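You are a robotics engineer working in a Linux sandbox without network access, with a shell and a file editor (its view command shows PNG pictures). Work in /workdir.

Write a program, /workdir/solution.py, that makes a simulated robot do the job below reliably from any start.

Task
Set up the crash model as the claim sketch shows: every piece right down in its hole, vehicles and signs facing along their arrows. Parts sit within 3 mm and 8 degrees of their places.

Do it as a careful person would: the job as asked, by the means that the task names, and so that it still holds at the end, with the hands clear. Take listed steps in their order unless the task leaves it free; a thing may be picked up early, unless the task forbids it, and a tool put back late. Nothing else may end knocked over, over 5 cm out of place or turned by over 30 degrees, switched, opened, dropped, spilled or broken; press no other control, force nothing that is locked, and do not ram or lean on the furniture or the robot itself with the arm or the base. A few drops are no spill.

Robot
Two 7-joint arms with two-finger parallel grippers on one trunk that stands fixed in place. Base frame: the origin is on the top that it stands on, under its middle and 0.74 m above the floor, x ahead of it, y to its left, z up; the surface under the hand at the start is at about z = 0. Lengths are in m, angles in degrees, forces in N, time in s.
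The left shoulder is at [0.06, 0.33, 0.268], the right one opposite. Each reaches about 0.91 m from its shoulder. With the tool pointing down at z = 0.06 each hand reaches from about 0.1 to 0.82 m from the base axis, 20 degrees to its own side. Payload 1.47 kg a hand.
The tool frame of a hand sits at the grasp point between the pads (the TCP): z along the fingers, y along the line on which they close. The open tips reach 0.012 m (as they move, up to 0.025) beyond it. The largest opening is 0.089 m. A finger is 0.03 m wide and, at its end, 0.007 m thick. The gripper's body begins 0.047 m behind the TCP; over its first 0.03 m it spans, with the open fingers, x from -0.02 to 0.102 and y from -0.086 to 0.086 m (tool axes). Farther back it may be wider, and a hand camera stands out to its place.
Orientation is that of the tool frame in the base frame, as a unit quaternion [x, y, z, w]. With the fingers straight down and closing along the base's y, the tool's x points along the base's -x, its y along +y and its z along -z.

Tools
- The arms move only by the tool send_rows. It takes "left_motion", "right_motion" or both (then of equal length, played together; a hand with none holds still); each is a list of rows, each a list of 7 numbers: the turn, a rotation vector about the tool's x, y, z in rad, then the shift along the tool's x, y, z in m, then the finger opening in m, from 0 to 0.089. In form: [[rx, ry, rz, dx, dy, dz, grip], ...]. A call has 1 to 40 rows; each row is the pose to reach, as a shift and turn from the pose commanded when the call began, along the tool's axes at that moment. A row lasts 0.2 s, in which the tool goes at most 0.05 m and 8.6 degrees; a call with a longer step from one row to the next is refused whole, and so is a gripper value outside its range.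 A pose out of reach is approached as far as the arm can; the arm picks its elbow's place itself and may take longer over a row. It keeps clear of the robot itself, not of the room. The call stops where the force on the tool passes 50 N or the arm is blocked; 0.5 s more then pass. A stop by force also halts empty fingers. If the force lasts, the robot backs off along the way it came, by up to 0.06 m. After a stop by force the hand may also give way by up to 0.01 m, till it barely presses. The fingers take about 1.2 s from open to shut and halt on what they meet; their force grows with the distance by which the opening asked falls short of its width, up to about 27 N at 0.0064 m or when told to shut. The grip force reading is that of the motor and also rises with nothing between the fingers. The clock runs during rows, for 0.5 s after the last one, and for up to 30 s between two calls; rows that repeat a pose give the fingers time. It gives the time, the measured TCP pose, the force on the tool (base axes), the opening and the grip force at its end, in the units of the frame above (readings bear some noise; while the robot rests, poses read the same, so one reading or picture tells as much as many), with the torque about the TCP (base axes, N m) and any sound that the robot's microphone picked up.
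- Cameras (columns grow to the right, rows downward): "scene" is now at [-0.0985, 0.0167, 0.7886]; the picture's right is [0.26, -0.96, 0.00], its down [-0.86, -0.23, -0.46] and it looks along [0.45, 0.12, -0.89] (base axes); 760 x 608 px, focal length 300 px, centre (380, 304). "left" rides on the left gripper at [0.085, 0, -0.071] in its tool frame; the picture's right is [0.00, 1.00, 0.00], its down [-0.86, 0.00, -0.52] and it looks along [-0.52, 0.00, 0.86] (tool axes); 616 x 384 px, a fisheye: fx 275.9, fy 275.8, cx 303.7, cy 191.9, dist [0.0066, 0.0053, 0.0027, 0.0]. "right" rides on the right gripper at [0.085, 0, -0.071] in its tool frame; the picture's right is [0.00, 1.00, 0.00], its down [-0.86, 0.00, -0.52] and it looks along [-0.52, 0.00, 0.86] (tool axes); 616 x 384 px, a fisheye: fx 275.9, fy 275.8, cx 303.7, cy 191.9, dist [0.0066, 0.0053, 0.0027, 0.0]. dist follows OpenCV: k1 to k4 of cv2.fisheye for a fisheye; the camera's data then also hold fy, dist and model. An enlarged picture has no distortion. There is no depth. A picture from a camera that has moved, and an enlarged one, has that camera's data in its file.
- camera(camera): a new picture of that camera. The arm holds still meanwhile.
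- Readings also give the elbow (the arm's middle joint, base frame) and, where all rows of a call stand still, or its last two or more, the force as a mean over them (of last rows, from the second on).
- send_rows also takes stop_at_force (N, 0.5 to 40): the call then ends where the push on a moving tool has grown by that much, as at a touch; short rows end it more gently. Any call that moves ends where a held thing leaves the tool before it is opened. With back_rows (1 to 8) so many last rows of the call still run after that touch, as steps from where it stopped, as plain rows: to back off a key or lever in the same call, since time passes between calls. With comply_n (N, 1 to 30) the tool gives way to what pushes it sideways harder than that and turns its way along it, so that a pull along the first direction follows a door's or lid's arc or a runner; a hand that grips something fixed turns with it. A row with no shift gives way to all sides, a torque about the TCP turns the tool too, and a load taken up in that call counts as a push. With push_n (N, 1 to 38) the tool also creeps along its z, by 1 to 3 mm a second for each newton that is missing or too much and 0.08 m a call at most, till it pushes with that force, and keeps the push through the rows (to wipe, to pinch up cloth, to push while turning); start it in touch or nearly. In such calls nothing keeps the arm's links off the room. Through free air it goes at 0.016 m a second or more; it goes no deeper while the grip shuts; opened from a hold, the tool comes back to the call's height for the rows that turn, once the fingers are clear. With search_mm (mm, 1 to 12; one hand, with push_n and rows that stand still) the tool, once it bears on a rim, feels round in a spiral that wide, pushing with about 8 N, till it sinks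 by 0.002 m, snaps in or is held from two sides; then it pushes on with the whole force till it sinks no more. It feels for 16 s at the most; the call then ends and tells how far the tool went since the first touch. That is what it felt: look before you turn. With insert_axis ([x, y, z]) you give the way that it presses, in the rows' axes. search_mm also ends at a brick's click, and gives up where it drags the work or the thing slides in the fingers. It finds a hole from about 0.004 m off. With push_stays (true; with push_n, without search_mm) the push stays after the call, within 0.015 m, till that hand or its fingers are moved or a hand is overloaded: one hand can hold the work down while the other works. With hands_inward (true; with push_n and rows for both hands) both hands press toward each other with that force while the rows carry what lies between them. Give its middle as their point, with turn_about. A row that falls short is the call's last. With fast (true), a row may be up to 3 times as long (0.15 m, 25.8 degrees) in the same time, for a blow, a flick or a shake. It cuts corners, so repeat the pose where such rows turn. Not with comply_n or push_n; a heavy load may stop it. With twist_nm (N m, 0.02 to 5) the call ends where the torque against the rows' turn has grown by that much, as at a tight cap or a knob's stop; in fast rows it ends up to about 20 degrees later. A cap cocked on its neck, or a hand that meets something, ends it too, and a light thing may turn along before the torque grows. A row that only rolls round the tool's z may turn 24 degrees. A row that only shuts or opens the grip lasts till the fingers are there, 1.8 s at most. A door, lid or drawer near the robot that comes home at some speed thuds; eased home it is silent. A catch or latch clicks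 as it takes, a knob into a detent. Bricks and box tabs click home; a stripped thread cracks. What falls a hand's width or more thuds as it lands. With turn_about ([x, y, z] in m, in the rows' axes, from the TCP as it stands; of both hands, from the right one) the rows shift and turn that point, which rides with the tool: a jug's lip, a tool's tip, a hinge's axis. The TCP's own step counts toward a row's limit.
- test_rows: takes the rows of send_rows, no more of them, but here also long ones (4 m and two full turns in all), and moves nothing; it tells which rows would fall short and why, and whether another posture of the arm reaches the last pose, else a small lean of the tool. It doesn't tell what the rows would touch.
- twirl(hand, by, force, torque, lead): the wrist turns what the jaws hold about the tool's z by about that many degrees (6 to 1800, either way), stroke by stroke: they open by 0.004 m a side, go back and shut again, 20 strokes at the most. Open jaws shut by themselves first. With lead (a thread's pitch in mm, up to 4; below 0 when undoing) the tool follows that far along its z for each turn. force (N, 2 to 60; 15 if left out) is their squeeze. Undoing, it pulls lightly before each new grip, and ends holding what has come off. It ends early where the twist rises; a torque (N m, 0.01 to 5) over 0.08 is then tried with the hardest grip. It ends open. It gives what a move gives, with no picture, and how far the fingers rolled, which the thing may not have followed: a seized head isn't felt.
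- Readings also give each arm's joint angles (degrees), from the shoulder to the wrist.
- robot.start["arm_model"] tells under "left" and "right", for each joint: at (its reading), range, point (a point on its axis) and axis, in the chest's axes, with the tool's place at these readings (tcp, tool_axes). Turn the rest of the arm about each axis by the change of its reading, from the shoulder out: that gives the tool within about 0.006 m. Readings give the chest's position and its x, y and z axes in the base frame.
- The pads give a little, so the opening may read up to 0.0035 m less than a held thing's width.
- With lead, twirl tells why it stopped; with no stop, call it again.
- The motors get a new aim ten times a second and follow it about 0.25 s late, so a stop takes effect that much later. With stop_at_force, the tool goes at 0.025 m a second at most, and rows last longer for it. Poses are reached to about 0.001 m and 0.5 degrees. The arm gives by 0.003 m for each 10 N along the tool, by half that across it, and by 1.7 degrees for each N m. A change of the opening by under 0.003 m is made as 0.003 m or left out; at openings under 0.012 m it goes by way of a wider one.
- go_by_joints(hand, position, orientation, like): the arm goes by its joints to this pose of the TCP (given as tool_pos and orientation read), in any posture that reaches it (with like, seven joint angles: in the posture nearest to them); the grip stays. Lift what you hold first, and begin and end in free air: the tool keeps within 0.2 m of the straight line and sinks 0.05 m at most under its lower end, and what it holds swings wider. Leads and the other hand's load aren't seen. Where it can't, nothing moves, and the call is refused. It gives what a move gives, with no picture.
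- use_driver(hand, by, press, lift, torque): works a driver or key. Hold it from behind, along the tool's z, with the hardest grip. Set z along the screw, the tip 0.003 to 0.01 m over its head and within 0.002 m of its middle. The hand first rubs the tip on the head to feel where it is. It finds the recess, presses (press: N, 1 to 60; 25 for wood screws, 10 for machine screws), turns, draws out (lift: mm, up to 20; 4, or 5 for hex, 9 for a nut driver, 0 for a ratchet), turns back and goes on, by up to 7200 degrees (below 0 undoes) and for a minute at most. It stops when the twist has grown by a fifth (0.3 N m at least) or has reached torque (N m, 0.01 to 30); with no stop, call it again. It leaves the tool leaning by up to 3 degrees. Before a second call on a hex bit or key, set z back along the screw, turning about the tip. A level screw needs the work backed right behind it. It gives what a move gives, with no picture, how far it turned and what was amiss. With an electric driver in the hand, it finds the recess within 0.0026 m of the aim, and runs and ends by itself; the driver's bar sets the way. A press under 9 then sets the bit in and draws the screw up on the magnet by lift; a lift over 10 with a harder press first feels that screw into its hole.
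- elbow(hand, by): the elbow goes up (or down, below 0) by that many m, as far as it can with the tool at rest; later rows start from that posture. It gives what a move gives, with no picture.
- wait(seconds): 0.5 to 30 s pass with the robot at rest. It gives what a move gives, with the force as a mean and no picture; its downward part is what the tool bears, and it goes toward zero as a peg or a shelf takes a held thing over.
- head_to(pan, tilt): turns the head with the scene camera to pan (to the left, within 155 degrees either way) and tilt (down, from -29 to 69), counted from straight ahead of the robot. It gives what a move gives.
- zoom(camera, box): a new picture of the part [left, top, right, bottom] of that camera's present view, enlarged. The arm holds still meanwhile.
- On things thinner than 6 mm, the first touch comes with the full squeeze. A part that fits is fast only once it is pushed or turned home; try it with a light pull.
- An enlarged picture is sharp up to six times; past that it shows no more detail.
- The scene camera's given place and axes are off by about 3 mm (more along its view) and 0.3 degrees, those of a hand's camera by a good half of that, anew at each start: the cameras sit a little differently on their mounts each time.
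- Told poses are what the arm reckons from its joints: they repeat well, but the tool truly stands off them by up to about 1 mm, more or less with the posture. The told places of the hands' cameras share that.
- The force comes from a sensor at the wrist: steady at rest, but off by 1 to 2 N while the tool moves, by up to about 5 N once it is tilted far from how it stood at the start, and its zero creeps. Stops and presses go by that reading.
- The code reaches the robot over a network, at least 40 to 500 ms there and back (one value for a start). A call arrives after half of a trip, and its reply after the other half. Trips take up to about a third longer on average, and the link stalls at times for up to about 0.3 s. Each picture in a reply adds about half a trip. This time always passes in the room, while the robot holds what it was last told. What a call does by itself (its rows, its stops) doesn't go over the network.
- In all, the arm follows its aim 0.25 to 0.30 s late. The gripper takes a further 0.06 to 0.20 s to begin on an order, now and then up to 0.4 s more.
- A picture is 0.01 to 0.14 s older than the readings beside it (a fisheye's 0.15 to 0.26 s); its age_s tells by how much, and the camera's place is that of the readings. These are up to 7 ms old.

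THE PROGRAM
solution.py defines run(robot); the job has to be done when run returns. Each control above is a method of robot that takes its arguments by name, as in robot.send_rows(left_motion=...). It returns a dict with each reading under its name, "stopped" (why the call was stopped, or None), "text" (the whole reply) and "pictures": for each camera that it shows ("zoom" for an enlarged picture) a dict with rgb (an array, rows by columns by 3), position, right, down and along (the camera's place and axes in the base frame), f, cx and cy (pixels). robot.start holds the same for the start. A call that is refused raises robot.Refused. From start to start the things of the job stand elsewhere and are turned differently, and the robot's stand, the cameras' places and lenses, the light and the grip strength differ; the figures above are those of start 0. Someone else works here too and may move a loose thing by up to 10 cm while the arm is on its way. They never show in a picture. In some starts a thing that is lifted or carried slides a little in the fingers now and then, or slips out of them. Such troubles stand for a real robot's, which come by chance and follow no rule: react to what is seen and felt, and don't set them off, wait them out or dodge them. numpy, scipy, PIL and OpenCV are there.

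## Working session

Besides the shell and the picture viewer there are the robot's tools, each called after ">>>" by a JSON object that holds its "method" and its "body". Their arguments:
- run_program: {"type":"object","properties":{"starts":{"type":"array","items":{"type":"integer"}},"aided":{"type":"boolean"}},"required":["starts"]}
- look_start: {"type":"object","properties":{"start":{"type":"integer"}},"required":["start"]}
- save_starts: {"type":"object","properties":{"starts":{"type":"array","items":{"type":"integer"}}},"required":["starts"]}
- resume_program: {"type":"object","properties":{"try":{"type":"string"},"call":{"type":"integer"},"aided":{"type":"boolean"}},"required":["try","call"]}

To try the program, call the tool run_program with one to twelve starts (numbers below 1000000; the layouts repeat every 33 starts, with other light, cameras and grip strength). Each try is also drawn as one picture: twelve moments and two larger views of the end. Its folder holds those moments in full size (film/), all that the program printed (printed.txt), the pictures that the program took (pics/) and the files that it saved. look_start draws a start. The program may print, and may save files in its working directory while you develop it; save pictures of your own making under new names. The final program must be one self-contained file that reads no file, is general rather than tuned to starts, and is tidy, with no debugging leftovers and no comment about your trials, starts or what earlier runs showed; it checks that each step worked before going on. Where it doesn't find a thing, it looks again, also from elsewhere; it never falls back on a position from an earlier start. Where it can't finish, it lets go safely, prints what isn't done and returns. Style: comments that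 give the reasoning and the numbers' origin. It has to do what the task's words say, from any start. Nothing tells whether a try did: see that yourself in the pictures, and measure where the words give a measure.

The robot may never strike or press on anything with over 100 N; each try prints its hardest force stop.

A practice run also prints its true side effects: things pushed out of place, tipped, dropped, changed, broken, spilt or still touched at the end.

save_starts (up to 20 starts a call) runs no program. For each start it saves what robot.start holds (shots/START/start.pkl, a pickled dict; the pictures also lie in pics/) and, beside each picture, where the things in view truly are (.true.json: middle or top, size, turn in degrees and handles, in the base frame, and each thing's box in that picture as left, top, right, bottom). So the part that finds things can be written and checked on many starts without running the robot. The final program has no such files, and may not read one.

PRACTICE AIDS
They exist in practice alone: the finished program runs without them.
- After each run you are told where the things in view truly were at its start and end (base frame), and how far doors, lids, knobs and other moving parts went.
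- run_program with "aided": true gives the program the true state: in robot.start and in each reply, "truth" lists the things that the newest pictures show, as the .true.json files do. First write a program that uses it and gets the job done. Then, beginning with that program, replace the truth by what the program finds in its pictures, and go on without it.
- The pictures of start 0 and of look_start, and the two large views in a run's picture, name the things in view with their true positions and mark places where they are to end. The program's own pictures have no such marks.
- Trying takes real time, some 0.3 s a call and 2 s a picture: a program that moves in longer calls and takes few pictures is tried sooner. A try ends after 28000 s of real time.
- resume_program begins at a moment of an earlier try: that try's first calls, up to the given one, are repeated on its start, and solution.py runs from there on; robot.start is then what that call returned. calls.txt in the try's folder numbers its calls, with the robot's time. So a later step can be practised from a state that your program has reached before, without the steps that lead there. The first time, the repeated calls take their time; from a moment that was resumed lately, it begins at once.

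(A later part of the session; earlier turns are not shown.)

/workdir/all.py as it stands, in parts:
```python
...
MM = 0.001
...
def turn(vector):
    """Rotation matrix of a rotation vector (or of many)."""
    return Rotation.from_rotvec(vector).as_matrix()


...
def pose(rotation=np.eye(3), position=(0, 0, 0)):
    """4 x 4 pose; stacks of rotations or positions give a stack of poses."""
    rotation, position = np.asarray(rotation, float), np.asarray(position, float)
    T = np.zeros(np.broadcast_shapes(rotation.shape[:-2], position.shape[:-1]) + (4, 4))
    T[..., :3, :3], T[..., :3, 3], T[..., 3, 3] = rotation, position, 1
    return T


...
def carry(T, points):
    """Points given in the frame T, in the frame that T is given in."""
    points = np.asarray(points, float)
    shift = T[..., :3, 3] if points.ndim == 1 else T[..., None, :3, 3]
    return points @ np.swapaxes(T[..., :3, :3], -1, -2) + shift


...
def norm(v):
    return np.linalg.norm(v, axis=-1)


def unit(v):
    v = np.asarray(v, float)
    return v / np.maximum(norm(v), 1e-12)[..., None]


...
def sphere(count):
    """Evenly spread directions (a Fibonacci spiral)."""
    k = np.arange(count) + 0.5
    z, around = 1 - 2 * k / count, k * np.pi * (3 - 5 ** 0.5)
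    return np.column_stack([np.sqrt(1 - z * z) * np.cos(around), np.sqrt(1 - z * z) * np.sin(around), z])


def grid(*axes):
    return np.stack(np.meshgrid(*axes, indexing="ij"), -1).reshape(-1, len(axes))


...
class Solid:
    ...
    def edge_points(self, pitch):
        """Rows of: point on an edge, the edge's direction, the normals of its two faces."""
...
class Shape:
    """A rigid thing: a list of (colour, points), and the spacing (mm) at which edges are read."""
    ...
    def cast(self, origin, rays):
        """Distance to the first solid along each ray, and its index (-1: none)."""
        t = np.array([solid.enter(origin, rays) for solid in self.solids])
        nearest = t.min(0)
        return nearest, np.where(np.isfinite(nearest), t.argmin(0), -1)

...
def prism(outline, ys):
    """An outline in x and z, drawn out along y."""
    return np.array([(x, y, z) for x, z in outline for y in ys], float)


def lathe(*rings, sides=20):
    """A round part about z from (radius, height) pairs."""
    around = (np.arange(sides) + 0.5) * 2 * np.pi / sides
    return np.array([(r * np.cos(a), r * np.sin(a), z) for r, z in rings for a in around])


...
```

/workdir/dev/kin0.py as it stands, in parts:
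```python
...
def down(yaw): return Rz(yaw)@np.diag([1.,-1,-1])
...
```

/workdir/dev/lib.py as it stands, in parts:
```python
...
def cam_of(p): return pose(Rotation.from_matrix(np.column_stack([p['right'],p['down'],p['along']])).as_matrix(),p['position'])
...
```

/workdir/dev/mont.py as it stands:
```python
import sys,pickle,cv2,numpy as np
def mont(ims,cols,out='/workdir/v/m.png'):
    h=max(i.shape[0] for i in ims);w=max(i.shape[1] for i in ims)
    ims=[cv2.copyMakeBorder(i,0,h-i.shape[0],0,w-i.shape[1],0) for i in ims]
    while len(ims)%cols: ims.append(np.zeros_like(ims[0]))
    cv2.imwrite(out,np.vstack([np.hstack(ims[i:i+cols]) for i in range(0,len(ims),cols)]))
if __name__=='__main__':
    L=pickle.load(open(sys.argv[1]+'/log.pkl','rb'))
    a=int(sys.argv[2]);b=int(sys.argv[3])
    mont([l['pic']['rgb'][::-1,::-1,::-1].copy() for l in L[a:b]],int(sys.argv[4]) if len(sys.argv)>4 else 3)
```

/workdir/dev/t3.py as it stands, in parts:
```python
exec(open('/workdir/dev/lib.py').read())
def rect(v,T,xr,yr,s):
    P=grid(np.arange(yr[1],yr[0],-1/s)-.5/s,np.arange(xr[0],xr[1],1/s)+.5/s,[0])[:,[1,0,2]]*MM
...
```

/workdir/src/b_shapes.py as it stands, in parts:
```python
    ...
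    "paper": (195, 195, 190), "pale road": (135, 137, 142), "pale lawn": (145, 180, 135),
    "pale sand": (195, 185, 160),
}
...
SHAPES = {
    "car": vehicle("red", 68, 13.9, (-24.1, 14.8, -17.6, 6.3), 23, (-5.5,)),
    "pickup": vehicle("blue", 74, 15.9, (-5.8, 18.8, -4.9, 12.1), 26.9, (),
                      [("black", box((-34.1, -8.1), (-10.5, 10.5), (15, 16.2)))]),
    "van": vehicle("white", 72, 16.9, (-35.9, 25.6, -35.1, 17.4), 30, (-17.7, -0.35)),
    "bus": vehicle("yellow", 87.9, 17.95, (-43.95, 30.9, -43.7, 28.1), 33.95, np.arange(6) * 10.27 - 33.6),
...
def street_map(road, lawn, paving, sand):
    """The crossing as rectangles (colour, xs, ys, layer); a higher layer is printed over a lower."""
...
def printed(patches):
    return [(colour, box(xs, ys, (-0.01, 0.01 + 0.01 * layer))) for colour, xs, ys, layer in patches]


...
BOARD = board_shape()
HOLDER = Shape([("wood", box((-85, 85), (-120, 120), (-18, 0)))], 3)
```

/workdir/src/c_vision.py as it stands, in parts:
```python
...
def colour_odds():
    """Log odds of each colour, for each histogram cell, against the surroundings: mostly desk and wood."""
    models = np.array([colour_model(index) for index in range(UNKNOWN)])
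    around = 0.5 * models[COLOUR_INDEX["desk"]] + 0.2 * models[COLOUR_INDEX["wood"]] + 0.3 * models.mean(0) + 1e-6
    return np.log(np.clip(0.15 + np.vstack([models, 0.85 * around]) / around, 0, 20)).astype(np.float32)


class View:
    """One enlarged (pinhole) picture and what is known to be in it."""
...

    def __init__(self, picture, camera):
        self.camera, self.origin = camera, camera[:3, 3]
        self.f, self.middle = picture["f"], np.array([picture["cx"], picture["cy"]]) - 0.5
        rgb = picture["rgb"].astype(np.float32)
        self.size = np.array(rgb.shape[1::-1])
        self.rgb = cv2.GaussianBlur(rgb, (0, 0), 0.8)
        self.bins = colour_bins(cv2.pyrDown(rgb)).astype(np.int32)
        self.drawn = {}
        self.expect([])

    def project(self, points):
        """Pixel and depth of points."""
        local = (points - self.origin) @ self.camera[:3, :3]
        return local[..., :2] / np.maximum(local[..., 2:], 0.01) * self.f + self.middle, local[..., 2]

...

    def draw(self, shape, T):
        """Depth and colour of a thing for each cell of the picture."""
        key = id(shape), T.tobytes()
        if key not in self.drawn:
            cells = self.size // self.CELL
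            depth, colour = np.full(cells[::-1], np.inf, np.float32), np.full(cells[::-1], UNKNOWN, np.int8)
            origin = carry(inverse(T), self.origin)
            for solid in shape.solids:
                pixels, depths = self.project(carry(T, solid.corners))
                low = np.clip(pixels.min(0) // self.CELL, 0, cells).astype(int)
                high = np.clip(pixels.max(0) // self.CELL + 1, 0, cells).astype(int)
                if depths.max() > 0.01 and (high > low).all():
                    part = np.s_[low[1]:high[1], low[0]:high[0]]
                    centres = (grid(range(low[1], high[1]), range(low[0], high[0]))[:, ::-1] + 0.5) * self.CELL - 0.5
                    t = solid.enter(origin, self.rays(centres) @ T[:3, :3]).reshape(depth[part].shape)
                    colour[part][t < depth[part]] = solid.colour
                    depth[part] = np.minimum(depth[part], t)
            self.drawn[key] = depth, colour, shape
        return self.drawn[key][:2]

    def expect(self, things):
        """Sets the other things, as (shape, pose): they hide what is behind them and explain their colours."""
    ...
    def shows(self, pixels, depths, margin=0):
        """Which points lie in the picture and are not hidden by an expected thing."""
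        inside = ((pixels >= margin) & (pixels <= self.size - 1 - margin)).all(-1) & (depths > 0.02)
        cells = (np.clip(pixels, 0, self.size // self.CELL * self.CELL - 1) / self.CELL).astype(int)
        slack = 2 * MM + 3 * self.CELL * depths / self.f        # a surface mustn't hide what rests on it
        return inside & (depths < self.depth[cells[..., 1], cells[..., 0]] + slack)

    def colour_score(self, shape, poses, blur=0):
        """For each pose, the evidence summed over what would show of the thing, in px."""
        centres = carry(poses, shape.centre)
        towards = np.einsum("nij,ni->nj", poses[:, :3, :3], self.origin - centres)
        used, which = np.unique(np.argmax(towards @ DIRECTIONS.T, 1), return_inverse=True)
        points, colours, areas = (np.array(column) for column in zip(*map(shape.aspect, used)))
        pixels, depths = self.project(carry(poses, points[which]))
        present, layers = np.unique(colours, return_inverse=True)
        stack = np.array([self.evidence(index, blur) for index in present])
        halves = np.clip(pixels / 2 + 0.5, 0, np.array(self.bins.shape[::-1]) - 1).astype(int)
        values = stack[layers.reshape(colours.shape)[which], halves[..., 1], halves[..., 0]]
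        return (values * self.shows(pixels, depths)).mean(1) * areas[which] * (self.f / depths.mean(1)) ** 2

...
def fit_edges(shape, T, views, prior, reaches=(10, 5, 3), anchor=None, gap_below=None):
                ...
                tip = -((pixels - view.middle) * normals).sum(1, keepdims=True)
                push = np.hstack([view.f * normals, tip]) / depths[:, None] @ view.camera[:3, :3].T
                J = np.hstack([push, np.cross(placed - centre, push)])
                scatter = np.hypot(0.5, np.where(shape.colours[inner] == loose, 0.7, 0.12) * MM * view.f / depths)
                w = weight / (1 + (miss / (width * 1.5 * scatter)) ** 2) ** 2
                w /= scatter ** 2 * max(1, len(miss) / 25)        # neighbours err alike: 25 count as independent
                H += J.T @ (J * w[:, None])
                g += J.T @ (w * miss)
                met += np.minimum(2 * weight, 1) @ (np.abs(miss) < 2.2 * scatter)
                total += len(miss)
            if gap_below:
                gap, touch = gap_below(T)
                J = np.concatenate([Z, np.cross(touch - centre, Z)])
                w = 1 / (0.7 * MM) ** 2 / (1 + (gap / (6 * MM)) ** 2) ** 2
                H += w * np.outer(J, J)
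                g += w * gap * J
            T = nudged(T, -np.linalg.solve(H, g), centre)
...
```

View /workdir/v/m.png

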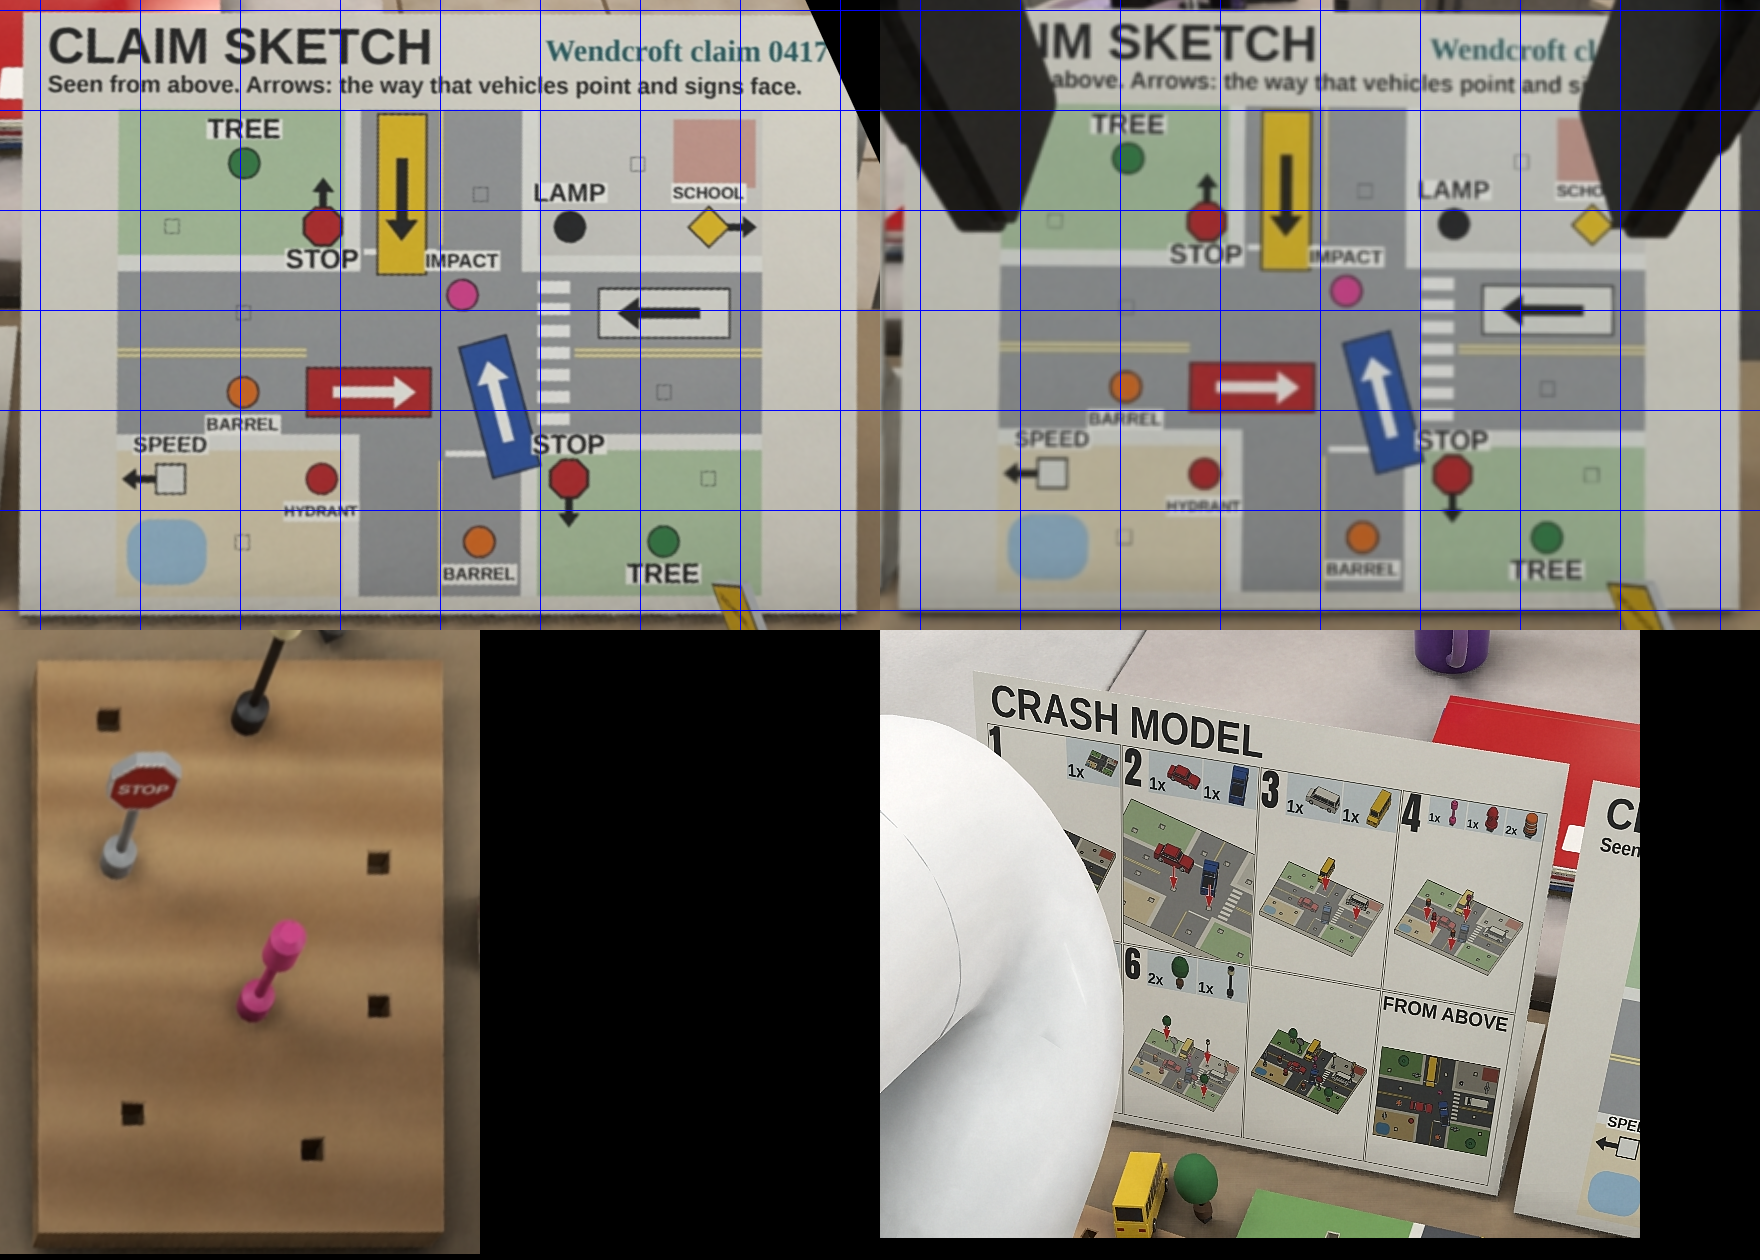

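```bash
cd /workdir && python - <<'EOF'
p='src/b_shapes.py'; s=open(p).read()
s=s.replace('''HOLDER = Shape([("wood", box((-85, 85), (-120, 120), (-18, 0)))], 3)
''','''HOLDER = Shape([("brown", box((-85, 85), (-120, 120), (-18, 0))), *printed([("wood", (-85, 85), (-120, 120), 0)])], 3)

# The sketch and the leaflet are A3 sheets that lean back. A stand's origin is on the desk under the
# middle of the sheet's lower edge. The map is printed at 0.9 of the board's size.
SHEET = pose(turn(X * 62 * DEG), Z * 3 * MM)
MAP = SHEET @ pose(position=Y * 130 * MM) @ np.diag([0.9, 0.9, 1, 1])
PAPER = ("paper", carry(SHEET, box((-210, 210), (0, 297), (-2, 0)) * MM) / MM)
MAP_PRINT = [(colour, carry(MAP, points * MM) / MM)
             for colour, points in printed(street_map("pale road", "pale lawn", "pale paving", "pale sand"))]
SKETCH, LEAFLET = Shape([PAPER, *MAP_PRINT], 4), Shape([PAPER], 4)
# Paper alone would match any white thing behind the desk; the desk before it pins it down.
LEAFLET_AND_DESK = Shape([PAPER, ("desk", box((-240, 240), (-45, 40), (-1, 0)))])


def arrow(tail, tip, head, width):
    """Shaft and head of an arrow along x."""
    return [grid((tail, tip - head), (-0.18 * width, 0.18 * width)), [(tip - head, -width / 2), (tip - head, width / 2), (tip, 0)]]


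def symbol(kind):
    """How the sketch draws a kind, heading along x: points (mm on the map) and their colours."""
    disc = lathe((8.5, 0))[:, :2]
    colour, outline = {
        "car": ("red", None), "pickup": ("blue", None), "van": ("white", None), "bus": ("yellow", None),
        "marker": ("pink", disc), "hydrant": ("red", disc), "barrel": ("orange", disc), "tree": ("green", disc),
        "lamp": ("black", disc), "stop sign": ("red", lathe((11.4, 0), sides=8)[:, :2]),
        "speed sign": ("white", grid((-8, 8), (-8, 8))), "school sign": ("yellow", [(11, 0), (0, 11), (-11, 0), (0, -11)]),
    }[kind]
    if outline is None:
        end = SHAPES[kind].corners[:, 0].max() / MM
        ink = "white" if colour in ("red", "blue") else "black"
        layers = [(colour, grid((-end, end), (-13.5, 13.5))), *((ink, part) for part in arrow(-23, 23, 12, 17))]
    else:
        layers = [*(("black", part) for part in arrow(0, 27, 9, 12) if "sign" in kind), (colour, outline)]
    flat = Shape([(shade, prism(part, (0, 1 + k))[:, [0, 2, 1]]) for k, (shade, part) in enumerate(layers)])
    points = grid(np.arange(-45, 46.0), np.arange(-14, 15.0), (0,)) * MM
    which = flat.cast(points + Z, -Z)[1]
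    return points[which >= 0], flat.colours[which[which >= 0]]
''')
s=s.replace('''"pale sand": (195, 185, 160),''','''"pale sand": (195, 183, 158), "pale paving": (180, 181, 180),''')
open(p,'w').write(s)
p='src/c_vision.py'; s=open(p).read()
s=s.replace("def __init__(self, picture, camera):","def __init__(self, picture, camera, gain):").replace('''.astype(np.float32)
        self.size''','''.astype(np.float32) * np.float32(gain)
        self.size''')
s=s.replace("met += np.minimum(2 * weight, 1) @ (np.abs(miss) < 2.2 * scatter)","met += np.minimum(2 * weight, 1) @ np.exp(-0.5 * (miss / (1.7 * scatter)) ** 2)")
s=s.replace('''        centres = carry(poses, shape.centre)
        towards''','''        if len(poses) > 1500:        # spares memory
            return np.concatenate([self.colour_score(shape, poses[k:k + 1500], blur) for k in range(0, len(poses), 1500)])
        centres = carry(poses, shape.centre)
        towards''')
s=s.replace('''    def draw(self, shape, T):''','''    def sample(self, points):
        """The colours at points, and which of the points show."""
        pixels, depths = self.project(points)
        colours = cv2.remap(self.rgb, pixels[None].astype(np.float32), None, cv2.INTER_LINEAR)[0]
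        return colours, self.shows(pixels, depths)

    def draw(self, shape, T):''')
open(p,'w').write(s)
EOF
cat > src/e_body.py <<'EOF'


# ---------------------------------------------------------------- the robot's body

SIDES = {"left": 1, "right": -1}
# Links and joint ranges of the arms, as robot.start["arm_model"] tells them.
UPPER_ARM, FOREARM, HAND = np.array([[0.0525, 0, 0.293], [-0.0775, 0, 0.3425], [-0.076, 0, 0.2468]])
JOINT_LOW = np.radians([-175, -116, -175, -3, -175, -95, -175])
JOINT_HIGH = np.radians([175, 118, 175, 181, 175, 178, 175])
CAMERA = pose(np.column_stack([Y, unit([-0.856, 0, -0.517]), unit([-0.517, 0, 0.856])]), (0.085, 0, -0.071))
FULLY_OPEN = 0.0889


def shoulder(hand):
    return np.array([0.06, 0.33 * SIDES[hand], 0.268])


def about(axis, angles):
    return turn(np.multiply.outer(angles, axis))


def forward(hand, q):
    """Tool poses for rows of joint angles, and the balls (centres, radii) that enclose the arm's links."""
    s, q = -SIDES[hand], np.asarray(q).T
    R2 = about(Z, s * q[0]) @ about(Y, q[1])
    R3 = R2 @ about(Z, s * q[2])
    R4 = R3 @ about(Y, q[3])
    R6 = R4 @ about(Z, s * q[4]) @ about(Y, q[5])
    elbow = shoulder(hand) + R3 @ UPPER_ARM
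    wrist = elbow + R4 @ FOREARM
    tool = pose(R6 @ about(Z, s * q[6] + np.pi), wrist + R6 @ HAND)
    balls = [shoulder(hand) + R2 @ Z * d for d in (0.08, 0.14, 0.2)] + [elbow]
    balls += [elbow + R4 @ (FOREARM[0], 0, d) for d in np.arange(0.04, 0.31, 0.05)] + [wrist]
    balls += [carry(tool, -Z * d) for d in (0.27, 0.235, 0.2, 0.165)]
    return tool, np.stack(balls, -2)


# Radii of these balls: upper arm, elbow, forearm, wrist, and the hand's shank.
LINK_RADII = np.array([0.075] * 3 + [0.085] + [0.055] * 6 + [0.07] + [0.045] * 4)
BEYOND_ELBOW = np.s_[4:]


def arm_postures(hand, T):
    """All joint angles that reach a tool pose, with the last joint in steps of 3 degrees.

    That joint fixes the wrist's place, its distance the elbow's bend, and the wrist's cross axis,
    which stands square to the forearm, the plane of the arm.
    """
    s = -SIDES[hand]
    q7 = np.radians(np.arange(-171, 172, 3))
    R6 = T[:3, :3] @ about(Z, -s * q7 - np.pi)
    span = T[:3, 3] - R6 @ HAND - shoulder(hand)
    bend = (norm(span) ** 2 - UPPER_ARM @ UPPER_ARM - FOREARM @ FOREARM) / (2 * norm(UPPER_ARM) * norm(FOREARM))
    q4 = np.arccos(np.clip(bend, -1, 1)) + np.arctan2(*UPPER_ARM[::2]) - np.arctan2(*FOREARM[::2])
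    E = about(Y, q4)
    own, line, cross_axis = unit(UPPER_ARM + E @ FOREARM), unit(span), R6[:, :, 1]
    own_side = np.cross(Y, own)
    along = (cross_axis * line).sum(1)
    square = cross_axis - along[:, None] * line
    cosine = -(E[:, :, 2] * own).sum(1) * along / ((E[:, :, 2] * own_side).sum(1) * norm(square) + 1e-12)
    possible = (np.abs(bend) < 0.98) & (np.abs(cosine) < 1)
    found = []
    for swing, lean in product((1, -1), repeat=2):
        sine = swing * np.sqrt(np.maximum(1 - cosine ** 2, 0))
        side = cosine[:, None] * unit(square) + sine[:, None] * np.cross(line, unit(square))
        R3 = np.stack([side, np.cross(line, side), line], 2) @ np.stack([own_side, 0 * own + Y, own], 1)
        M = np.swapaxes(R3 @ E, 1, 2) @ R6
        found.append(np.column_stack([
            s * np.arctan2(lean * R3[:, 1, 2], lean * R3[:, 0, 2]), lean * np.arccos(np.clip(R3[:, 2, 2], -1, 1)),
            s * np.arctan2(lean * R3[:, 2, 1], -lean * R3[:, 2, 0]), q4,
            s * np.arctan2(-M[:, 0, 1], M[:, 1, 1]), np.arctan2(-M[:, 2, 0], M[:, 2, 2]), q7])[possible])
    q = np.vstack(found)
    return q[((q > JOINT_LOW + 6 * DEG) & (q < JOINT_HIGH - 6 * DEG)).all(1)]


def fingertip(opening):
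    """How far the tips reach beyond the TCP: the fingers swing on 55 mm links."""
    return np.sqrt(0.055 ** 2 - (0.035465 - (FULLY_OPEN - opening) / 2) ** 2) - 0.03004


PAD_WIDTH, PAD_LENGTH, PAD_CORNER = 30 * MM, 39 * MM, 4 * MM


def finger_parts(opening):
    """Pads first, then their links (mm, tool frame), as measured from pictures."""
    y, tip = opening / 2 / MM, fingertip(opening) / MM
    pad = np.vstack([lathe((4, 0), sides=12)[:, :2] + (x, tip - 4) for x in (-11, 11)] + [grid((-15, 15), (tip - 39,))])

    def link(half, *joints):
        discs = np.vstack([lathe((r, 0), sides=8)[:, :2] + (at_y, at_z) for at_y, at_z, r in joints])
        return prism(discs, (-half, half))[:, [1, 0, 2]]

    finger = [prism(pad, (y, y + 7)), box((-8, 8), (y + 7, y + 13), (tip - 48, tip - 10)),
              link(8, (y + 11, tip - 46, 8), (y + 25, tip - 61, 7)), link(7, (y + 25, tip - 61, 7), (y + 35, tip - 80, 7)),
              link(14, (y + 11, tip - 46, 8), (20, -72, 8)), link(7, (y + 35, tip - 80, 7), (35, -85, 8))]
    return [("black", part * (1, side, 1)) for part in finger for side in (1, -1)]


HAND_PARTS = [("white", np.vstack([box((-22, 22), (-50, 50), (-47,)), box((-33, 33), (-50, 50), (-110,)), lathe((38, -150))])),
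              ("black", box((-55, -30), (-15, 15), (-120, -80))), ("black", box((70, 102), (-22, 22), (-100, -65))),
              ("black", np.vstack([box((30, 40), (-15, 15), (-130, -115)), box((80, 90), (-15, 15), (-105, -90))]))]


@lru_cache(None)
def gripper_shape(opening_mm, with_camera):
    return Shape(finger_parts(opening_mm * MM) + HAND_PARTS[:4 if with_camera else 1])


@lru_cache(None)
def gripper_points(opening_mm, pitch_mm):
    """Points on the gripper's skin, about that far apart; with no pitch, just its corners."""
    points = []
    for k, solid in enumerate(gripper_shape(opening_mm, True).solids):
        points.append(solid.corners)
        if pitch_mm:
            pitch = pitch_mm * MM * (1 if k < 4 else 2)
            low, high = solid.corners.min(0), solid.corners.max(0)
            inner = grid(*(np.linspace(a, b, int((b - a) / pitch) + 2) for a, b in zip(low, high)))
            depth = (inner @ solid.planes[:, :3].T + solid.planes[:, 3]).max(1)
            points += [inner[(depth < 1e-5) & (depth > -pitch / 2)], solid.edge_points(pitch)[:, :3]]
    points = np.vstack(points)
    return points[np.unique(np.round(points / (2 * MM)), axis=0, return_index=True)[1]]


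def arm_shape(balls):
    """The arm's links as white solids, for what they hide in a picture."""
    skins = (balls[:, None] + 1.1 * LINK_RADII[:, None, None] * sphere(20)) / MM
    return Shape([("white", skins[list(link)].reshape(-1, 3)) for link in ((0, 2), (2, 3), (3, 4), (4, 9), (10, 11), (11, 14))])


# The arms' pedestals and the head's mast, which leans back to the scene camera.
PEDESTALS = [("white", lathe(*rings) + (60, y, 0)) for y in (330, -330)
             for rings in (((64, 0), (64, 12)), ((47, 0), (47, 170)), ((75, 170), (85, 270), (60, 335)))]
MAST = [("grey", lathe((56, 0), (56, 12))), ("black", box((-35, 65), (-32, 32), (0, 90))),
        ("grey", np.vstack([box((-30, 30), (-25, 25), (60,)), box((-170, -110), (-25, 25), (680,))]))]
TRUNK = Shape(PEDESTALS + MAST)
EOF
cat > dev/t5.py <<'EOF'
exec(open('/workdir/dev/t4.py').read().split("if __name__")[0])
def cells(v,items):
    v.expect(items); im=np.clip(v.rgb,0,255).astype(np.uint8)[:,:,::-1].copy(); im=(255*(im/255.)**0.6).astype(np.uint8)
    for sh,T in items:
        for so in sh.solids:
            px,d=v.project(carry(T,so.corners))
            if d.min()>0.012: cv2.polylines(im,[cv2.convexHull((px*16).astype(np.int32))],True,(0,255,0),1,cv2.LINE_AA,4)
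    return im
if __name__=='__main__':
    L=pickle.load(open('runs/007_start2/log.pkl','rb')); ims=[]
    for i in (2,6):
        l=L[i]; v=View(l['pic'],cam_of(l['pic']),1)
        ims.append(cells(v,[(gripper_shape(round(l['gap']*1000),False),l['T'])])[::-1,::-1].copy())
    for i in (0,1,5,12):
        l=L[i]; v=View(l['pic'],cam_of(l['pic']),1); o='left' if l['hand']=='right' else 'right'
        ims.append(cells(v,[(gripper_shape({0:89,1:89,5:30,12:0}[i],True),l['Ts'][o])])[::-1,::-1].copy())
    st=pickle.load(open('shots/0/start.pkl','rb')); p=st['pictures']['scene']; v=View(p,cam_of(p),1); it=[(TRUNK,pose())]
    for h in SIDES:
        q=np.radians(st[h+'_joint angles']); T,b=forward(h,q); print(T[:3,3],st[h+'_tool_pos']); it+=[(arm_shape(b),pose()),(gripper_shape(89,True),T)]
        import time;t=time.time();Q=arm_postures(h,T);print(time.time()-t,len(Q),np.abs(forward(h,Q)[0]-T).max())
    ims.append(cells(v,it)[:,70:686])
    mont([cv2.resize(i,None,fx=.75,fy=.75,interpolation=cv2.INTER_AREA) for i in ims],4)
EOF
python dev/t5.py
```

```text
Traceback (most recent call last):
  File "/workdir/dev/t5.py", line 1, in <module>
    exec(open('/workdir/dev/t4.py').read().split("if __name__")[0])
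    ~~~~^^^^^^^^^^^^^^^^^^^^^^^^^^^^^^^^^^^^^^^^^^^^^^^^^^^^^^^^^^^
  File "<string>", line 1
    exec(open('/workdir/dev/t3.py').read().split("
                                                 ^
SyntaxError: unterminated string literal (detected at line 1)
```

View /workdir/v/m.png

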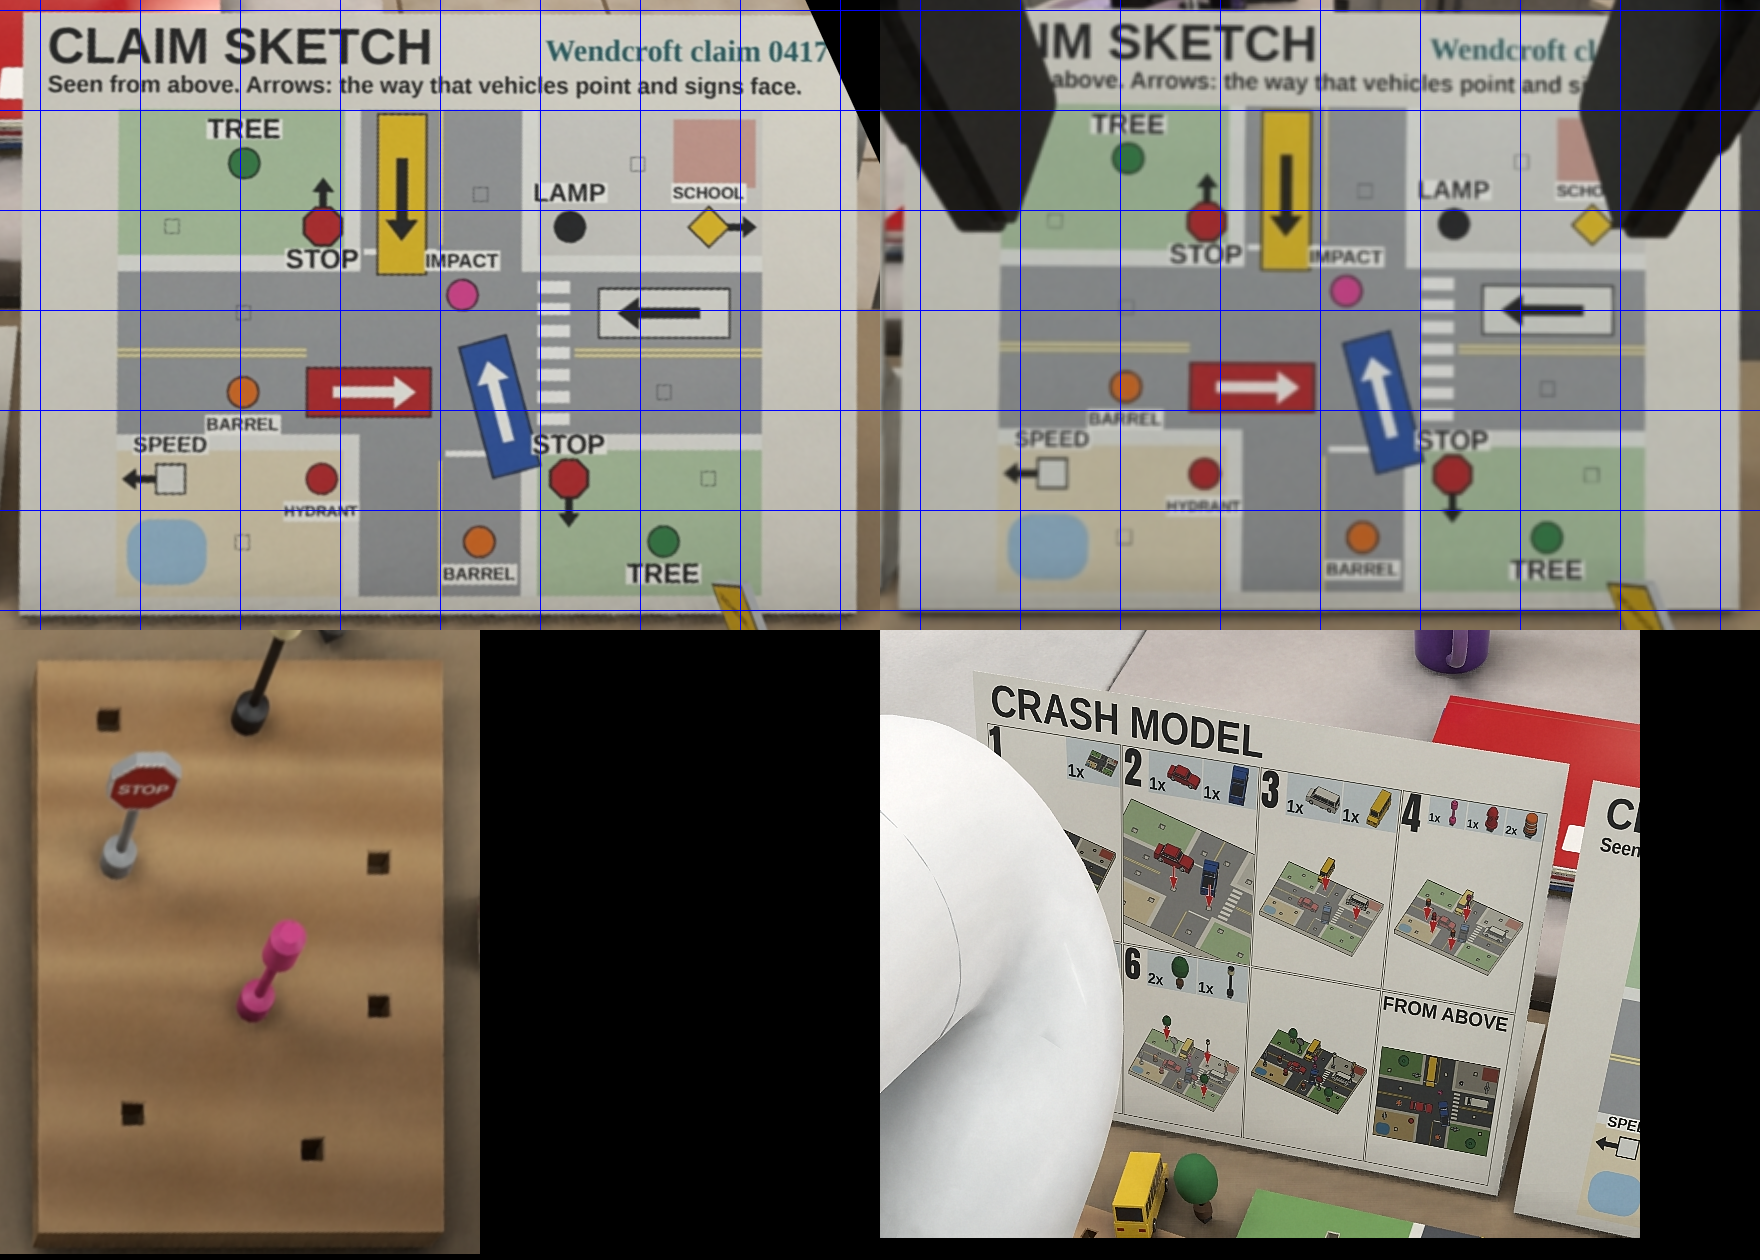

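```bash
cd /workdir && cat >> dev/lib.py <<'EOF'
import json,time
def rect(v,T,xr,yr,s):
    P=grid(np.arange(yr[1],yr[0],-1/s)-.5/s,np.arange(xr[0],xr[1],1/s)+.5/s,[0])[:,[1,0,2]]*MM
    uv,d=v.project(carry(T,P)); n=int(round((xr[1]-xr[0])*s))
    return cv2.remap(v.rgb,uv.reshape(-1,n,2).astype(np.float32),None,cv2.INTER_LINEAR)
def loadpic(path):
    j=json.load(open(path+'.json')); j={k:(np.array(v) if isinstance(v,list) else v) for k,v in j.items()}; j['rgb']=cv2.imread(path+'.png')[:,:,::-1].copy(); return j
def wire(v,items,gamma=0.6):
    im=np.clip(v.rgb,0,255).astype(np.uint8)[:,:,::-1].copy(); im=(255*(im/255.)**gamma).astype(np.uint8)
    for sh,T in items:
        for so in sh.solids:
            px,d=v.project(carry(T,so.corners))
            if d.min()>0.012: cv2.polylines(im,[cv2.convexHull((px*16).astype(np.int32))],True,(0,255,0),1,cv2.LINE_AA,4)
    return im
EOF
python - <<'EOF'
s=open('/workdir/dev/t5.py').read()
s="exec(open('/workdir/dev/lib.py').read())\n"+s[s.index("if __name__=='__main__'"):].replace('cells(','wire(')
open('/workdir/dev/t5.py','w').write(s)
EOF
rm v/m.png; python dev/t5.py
```

```text
[0.433 0.247 0.256] [0.4329, 0.2471, 0.2562]
0.0008037090301513672 126 7.254214759542122e-13
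[ 0.42  -0.194  0.247] [0.4205, -0.1938, 0.2477]
0.0006902217864990234 122 6.944547476135654e-13
```

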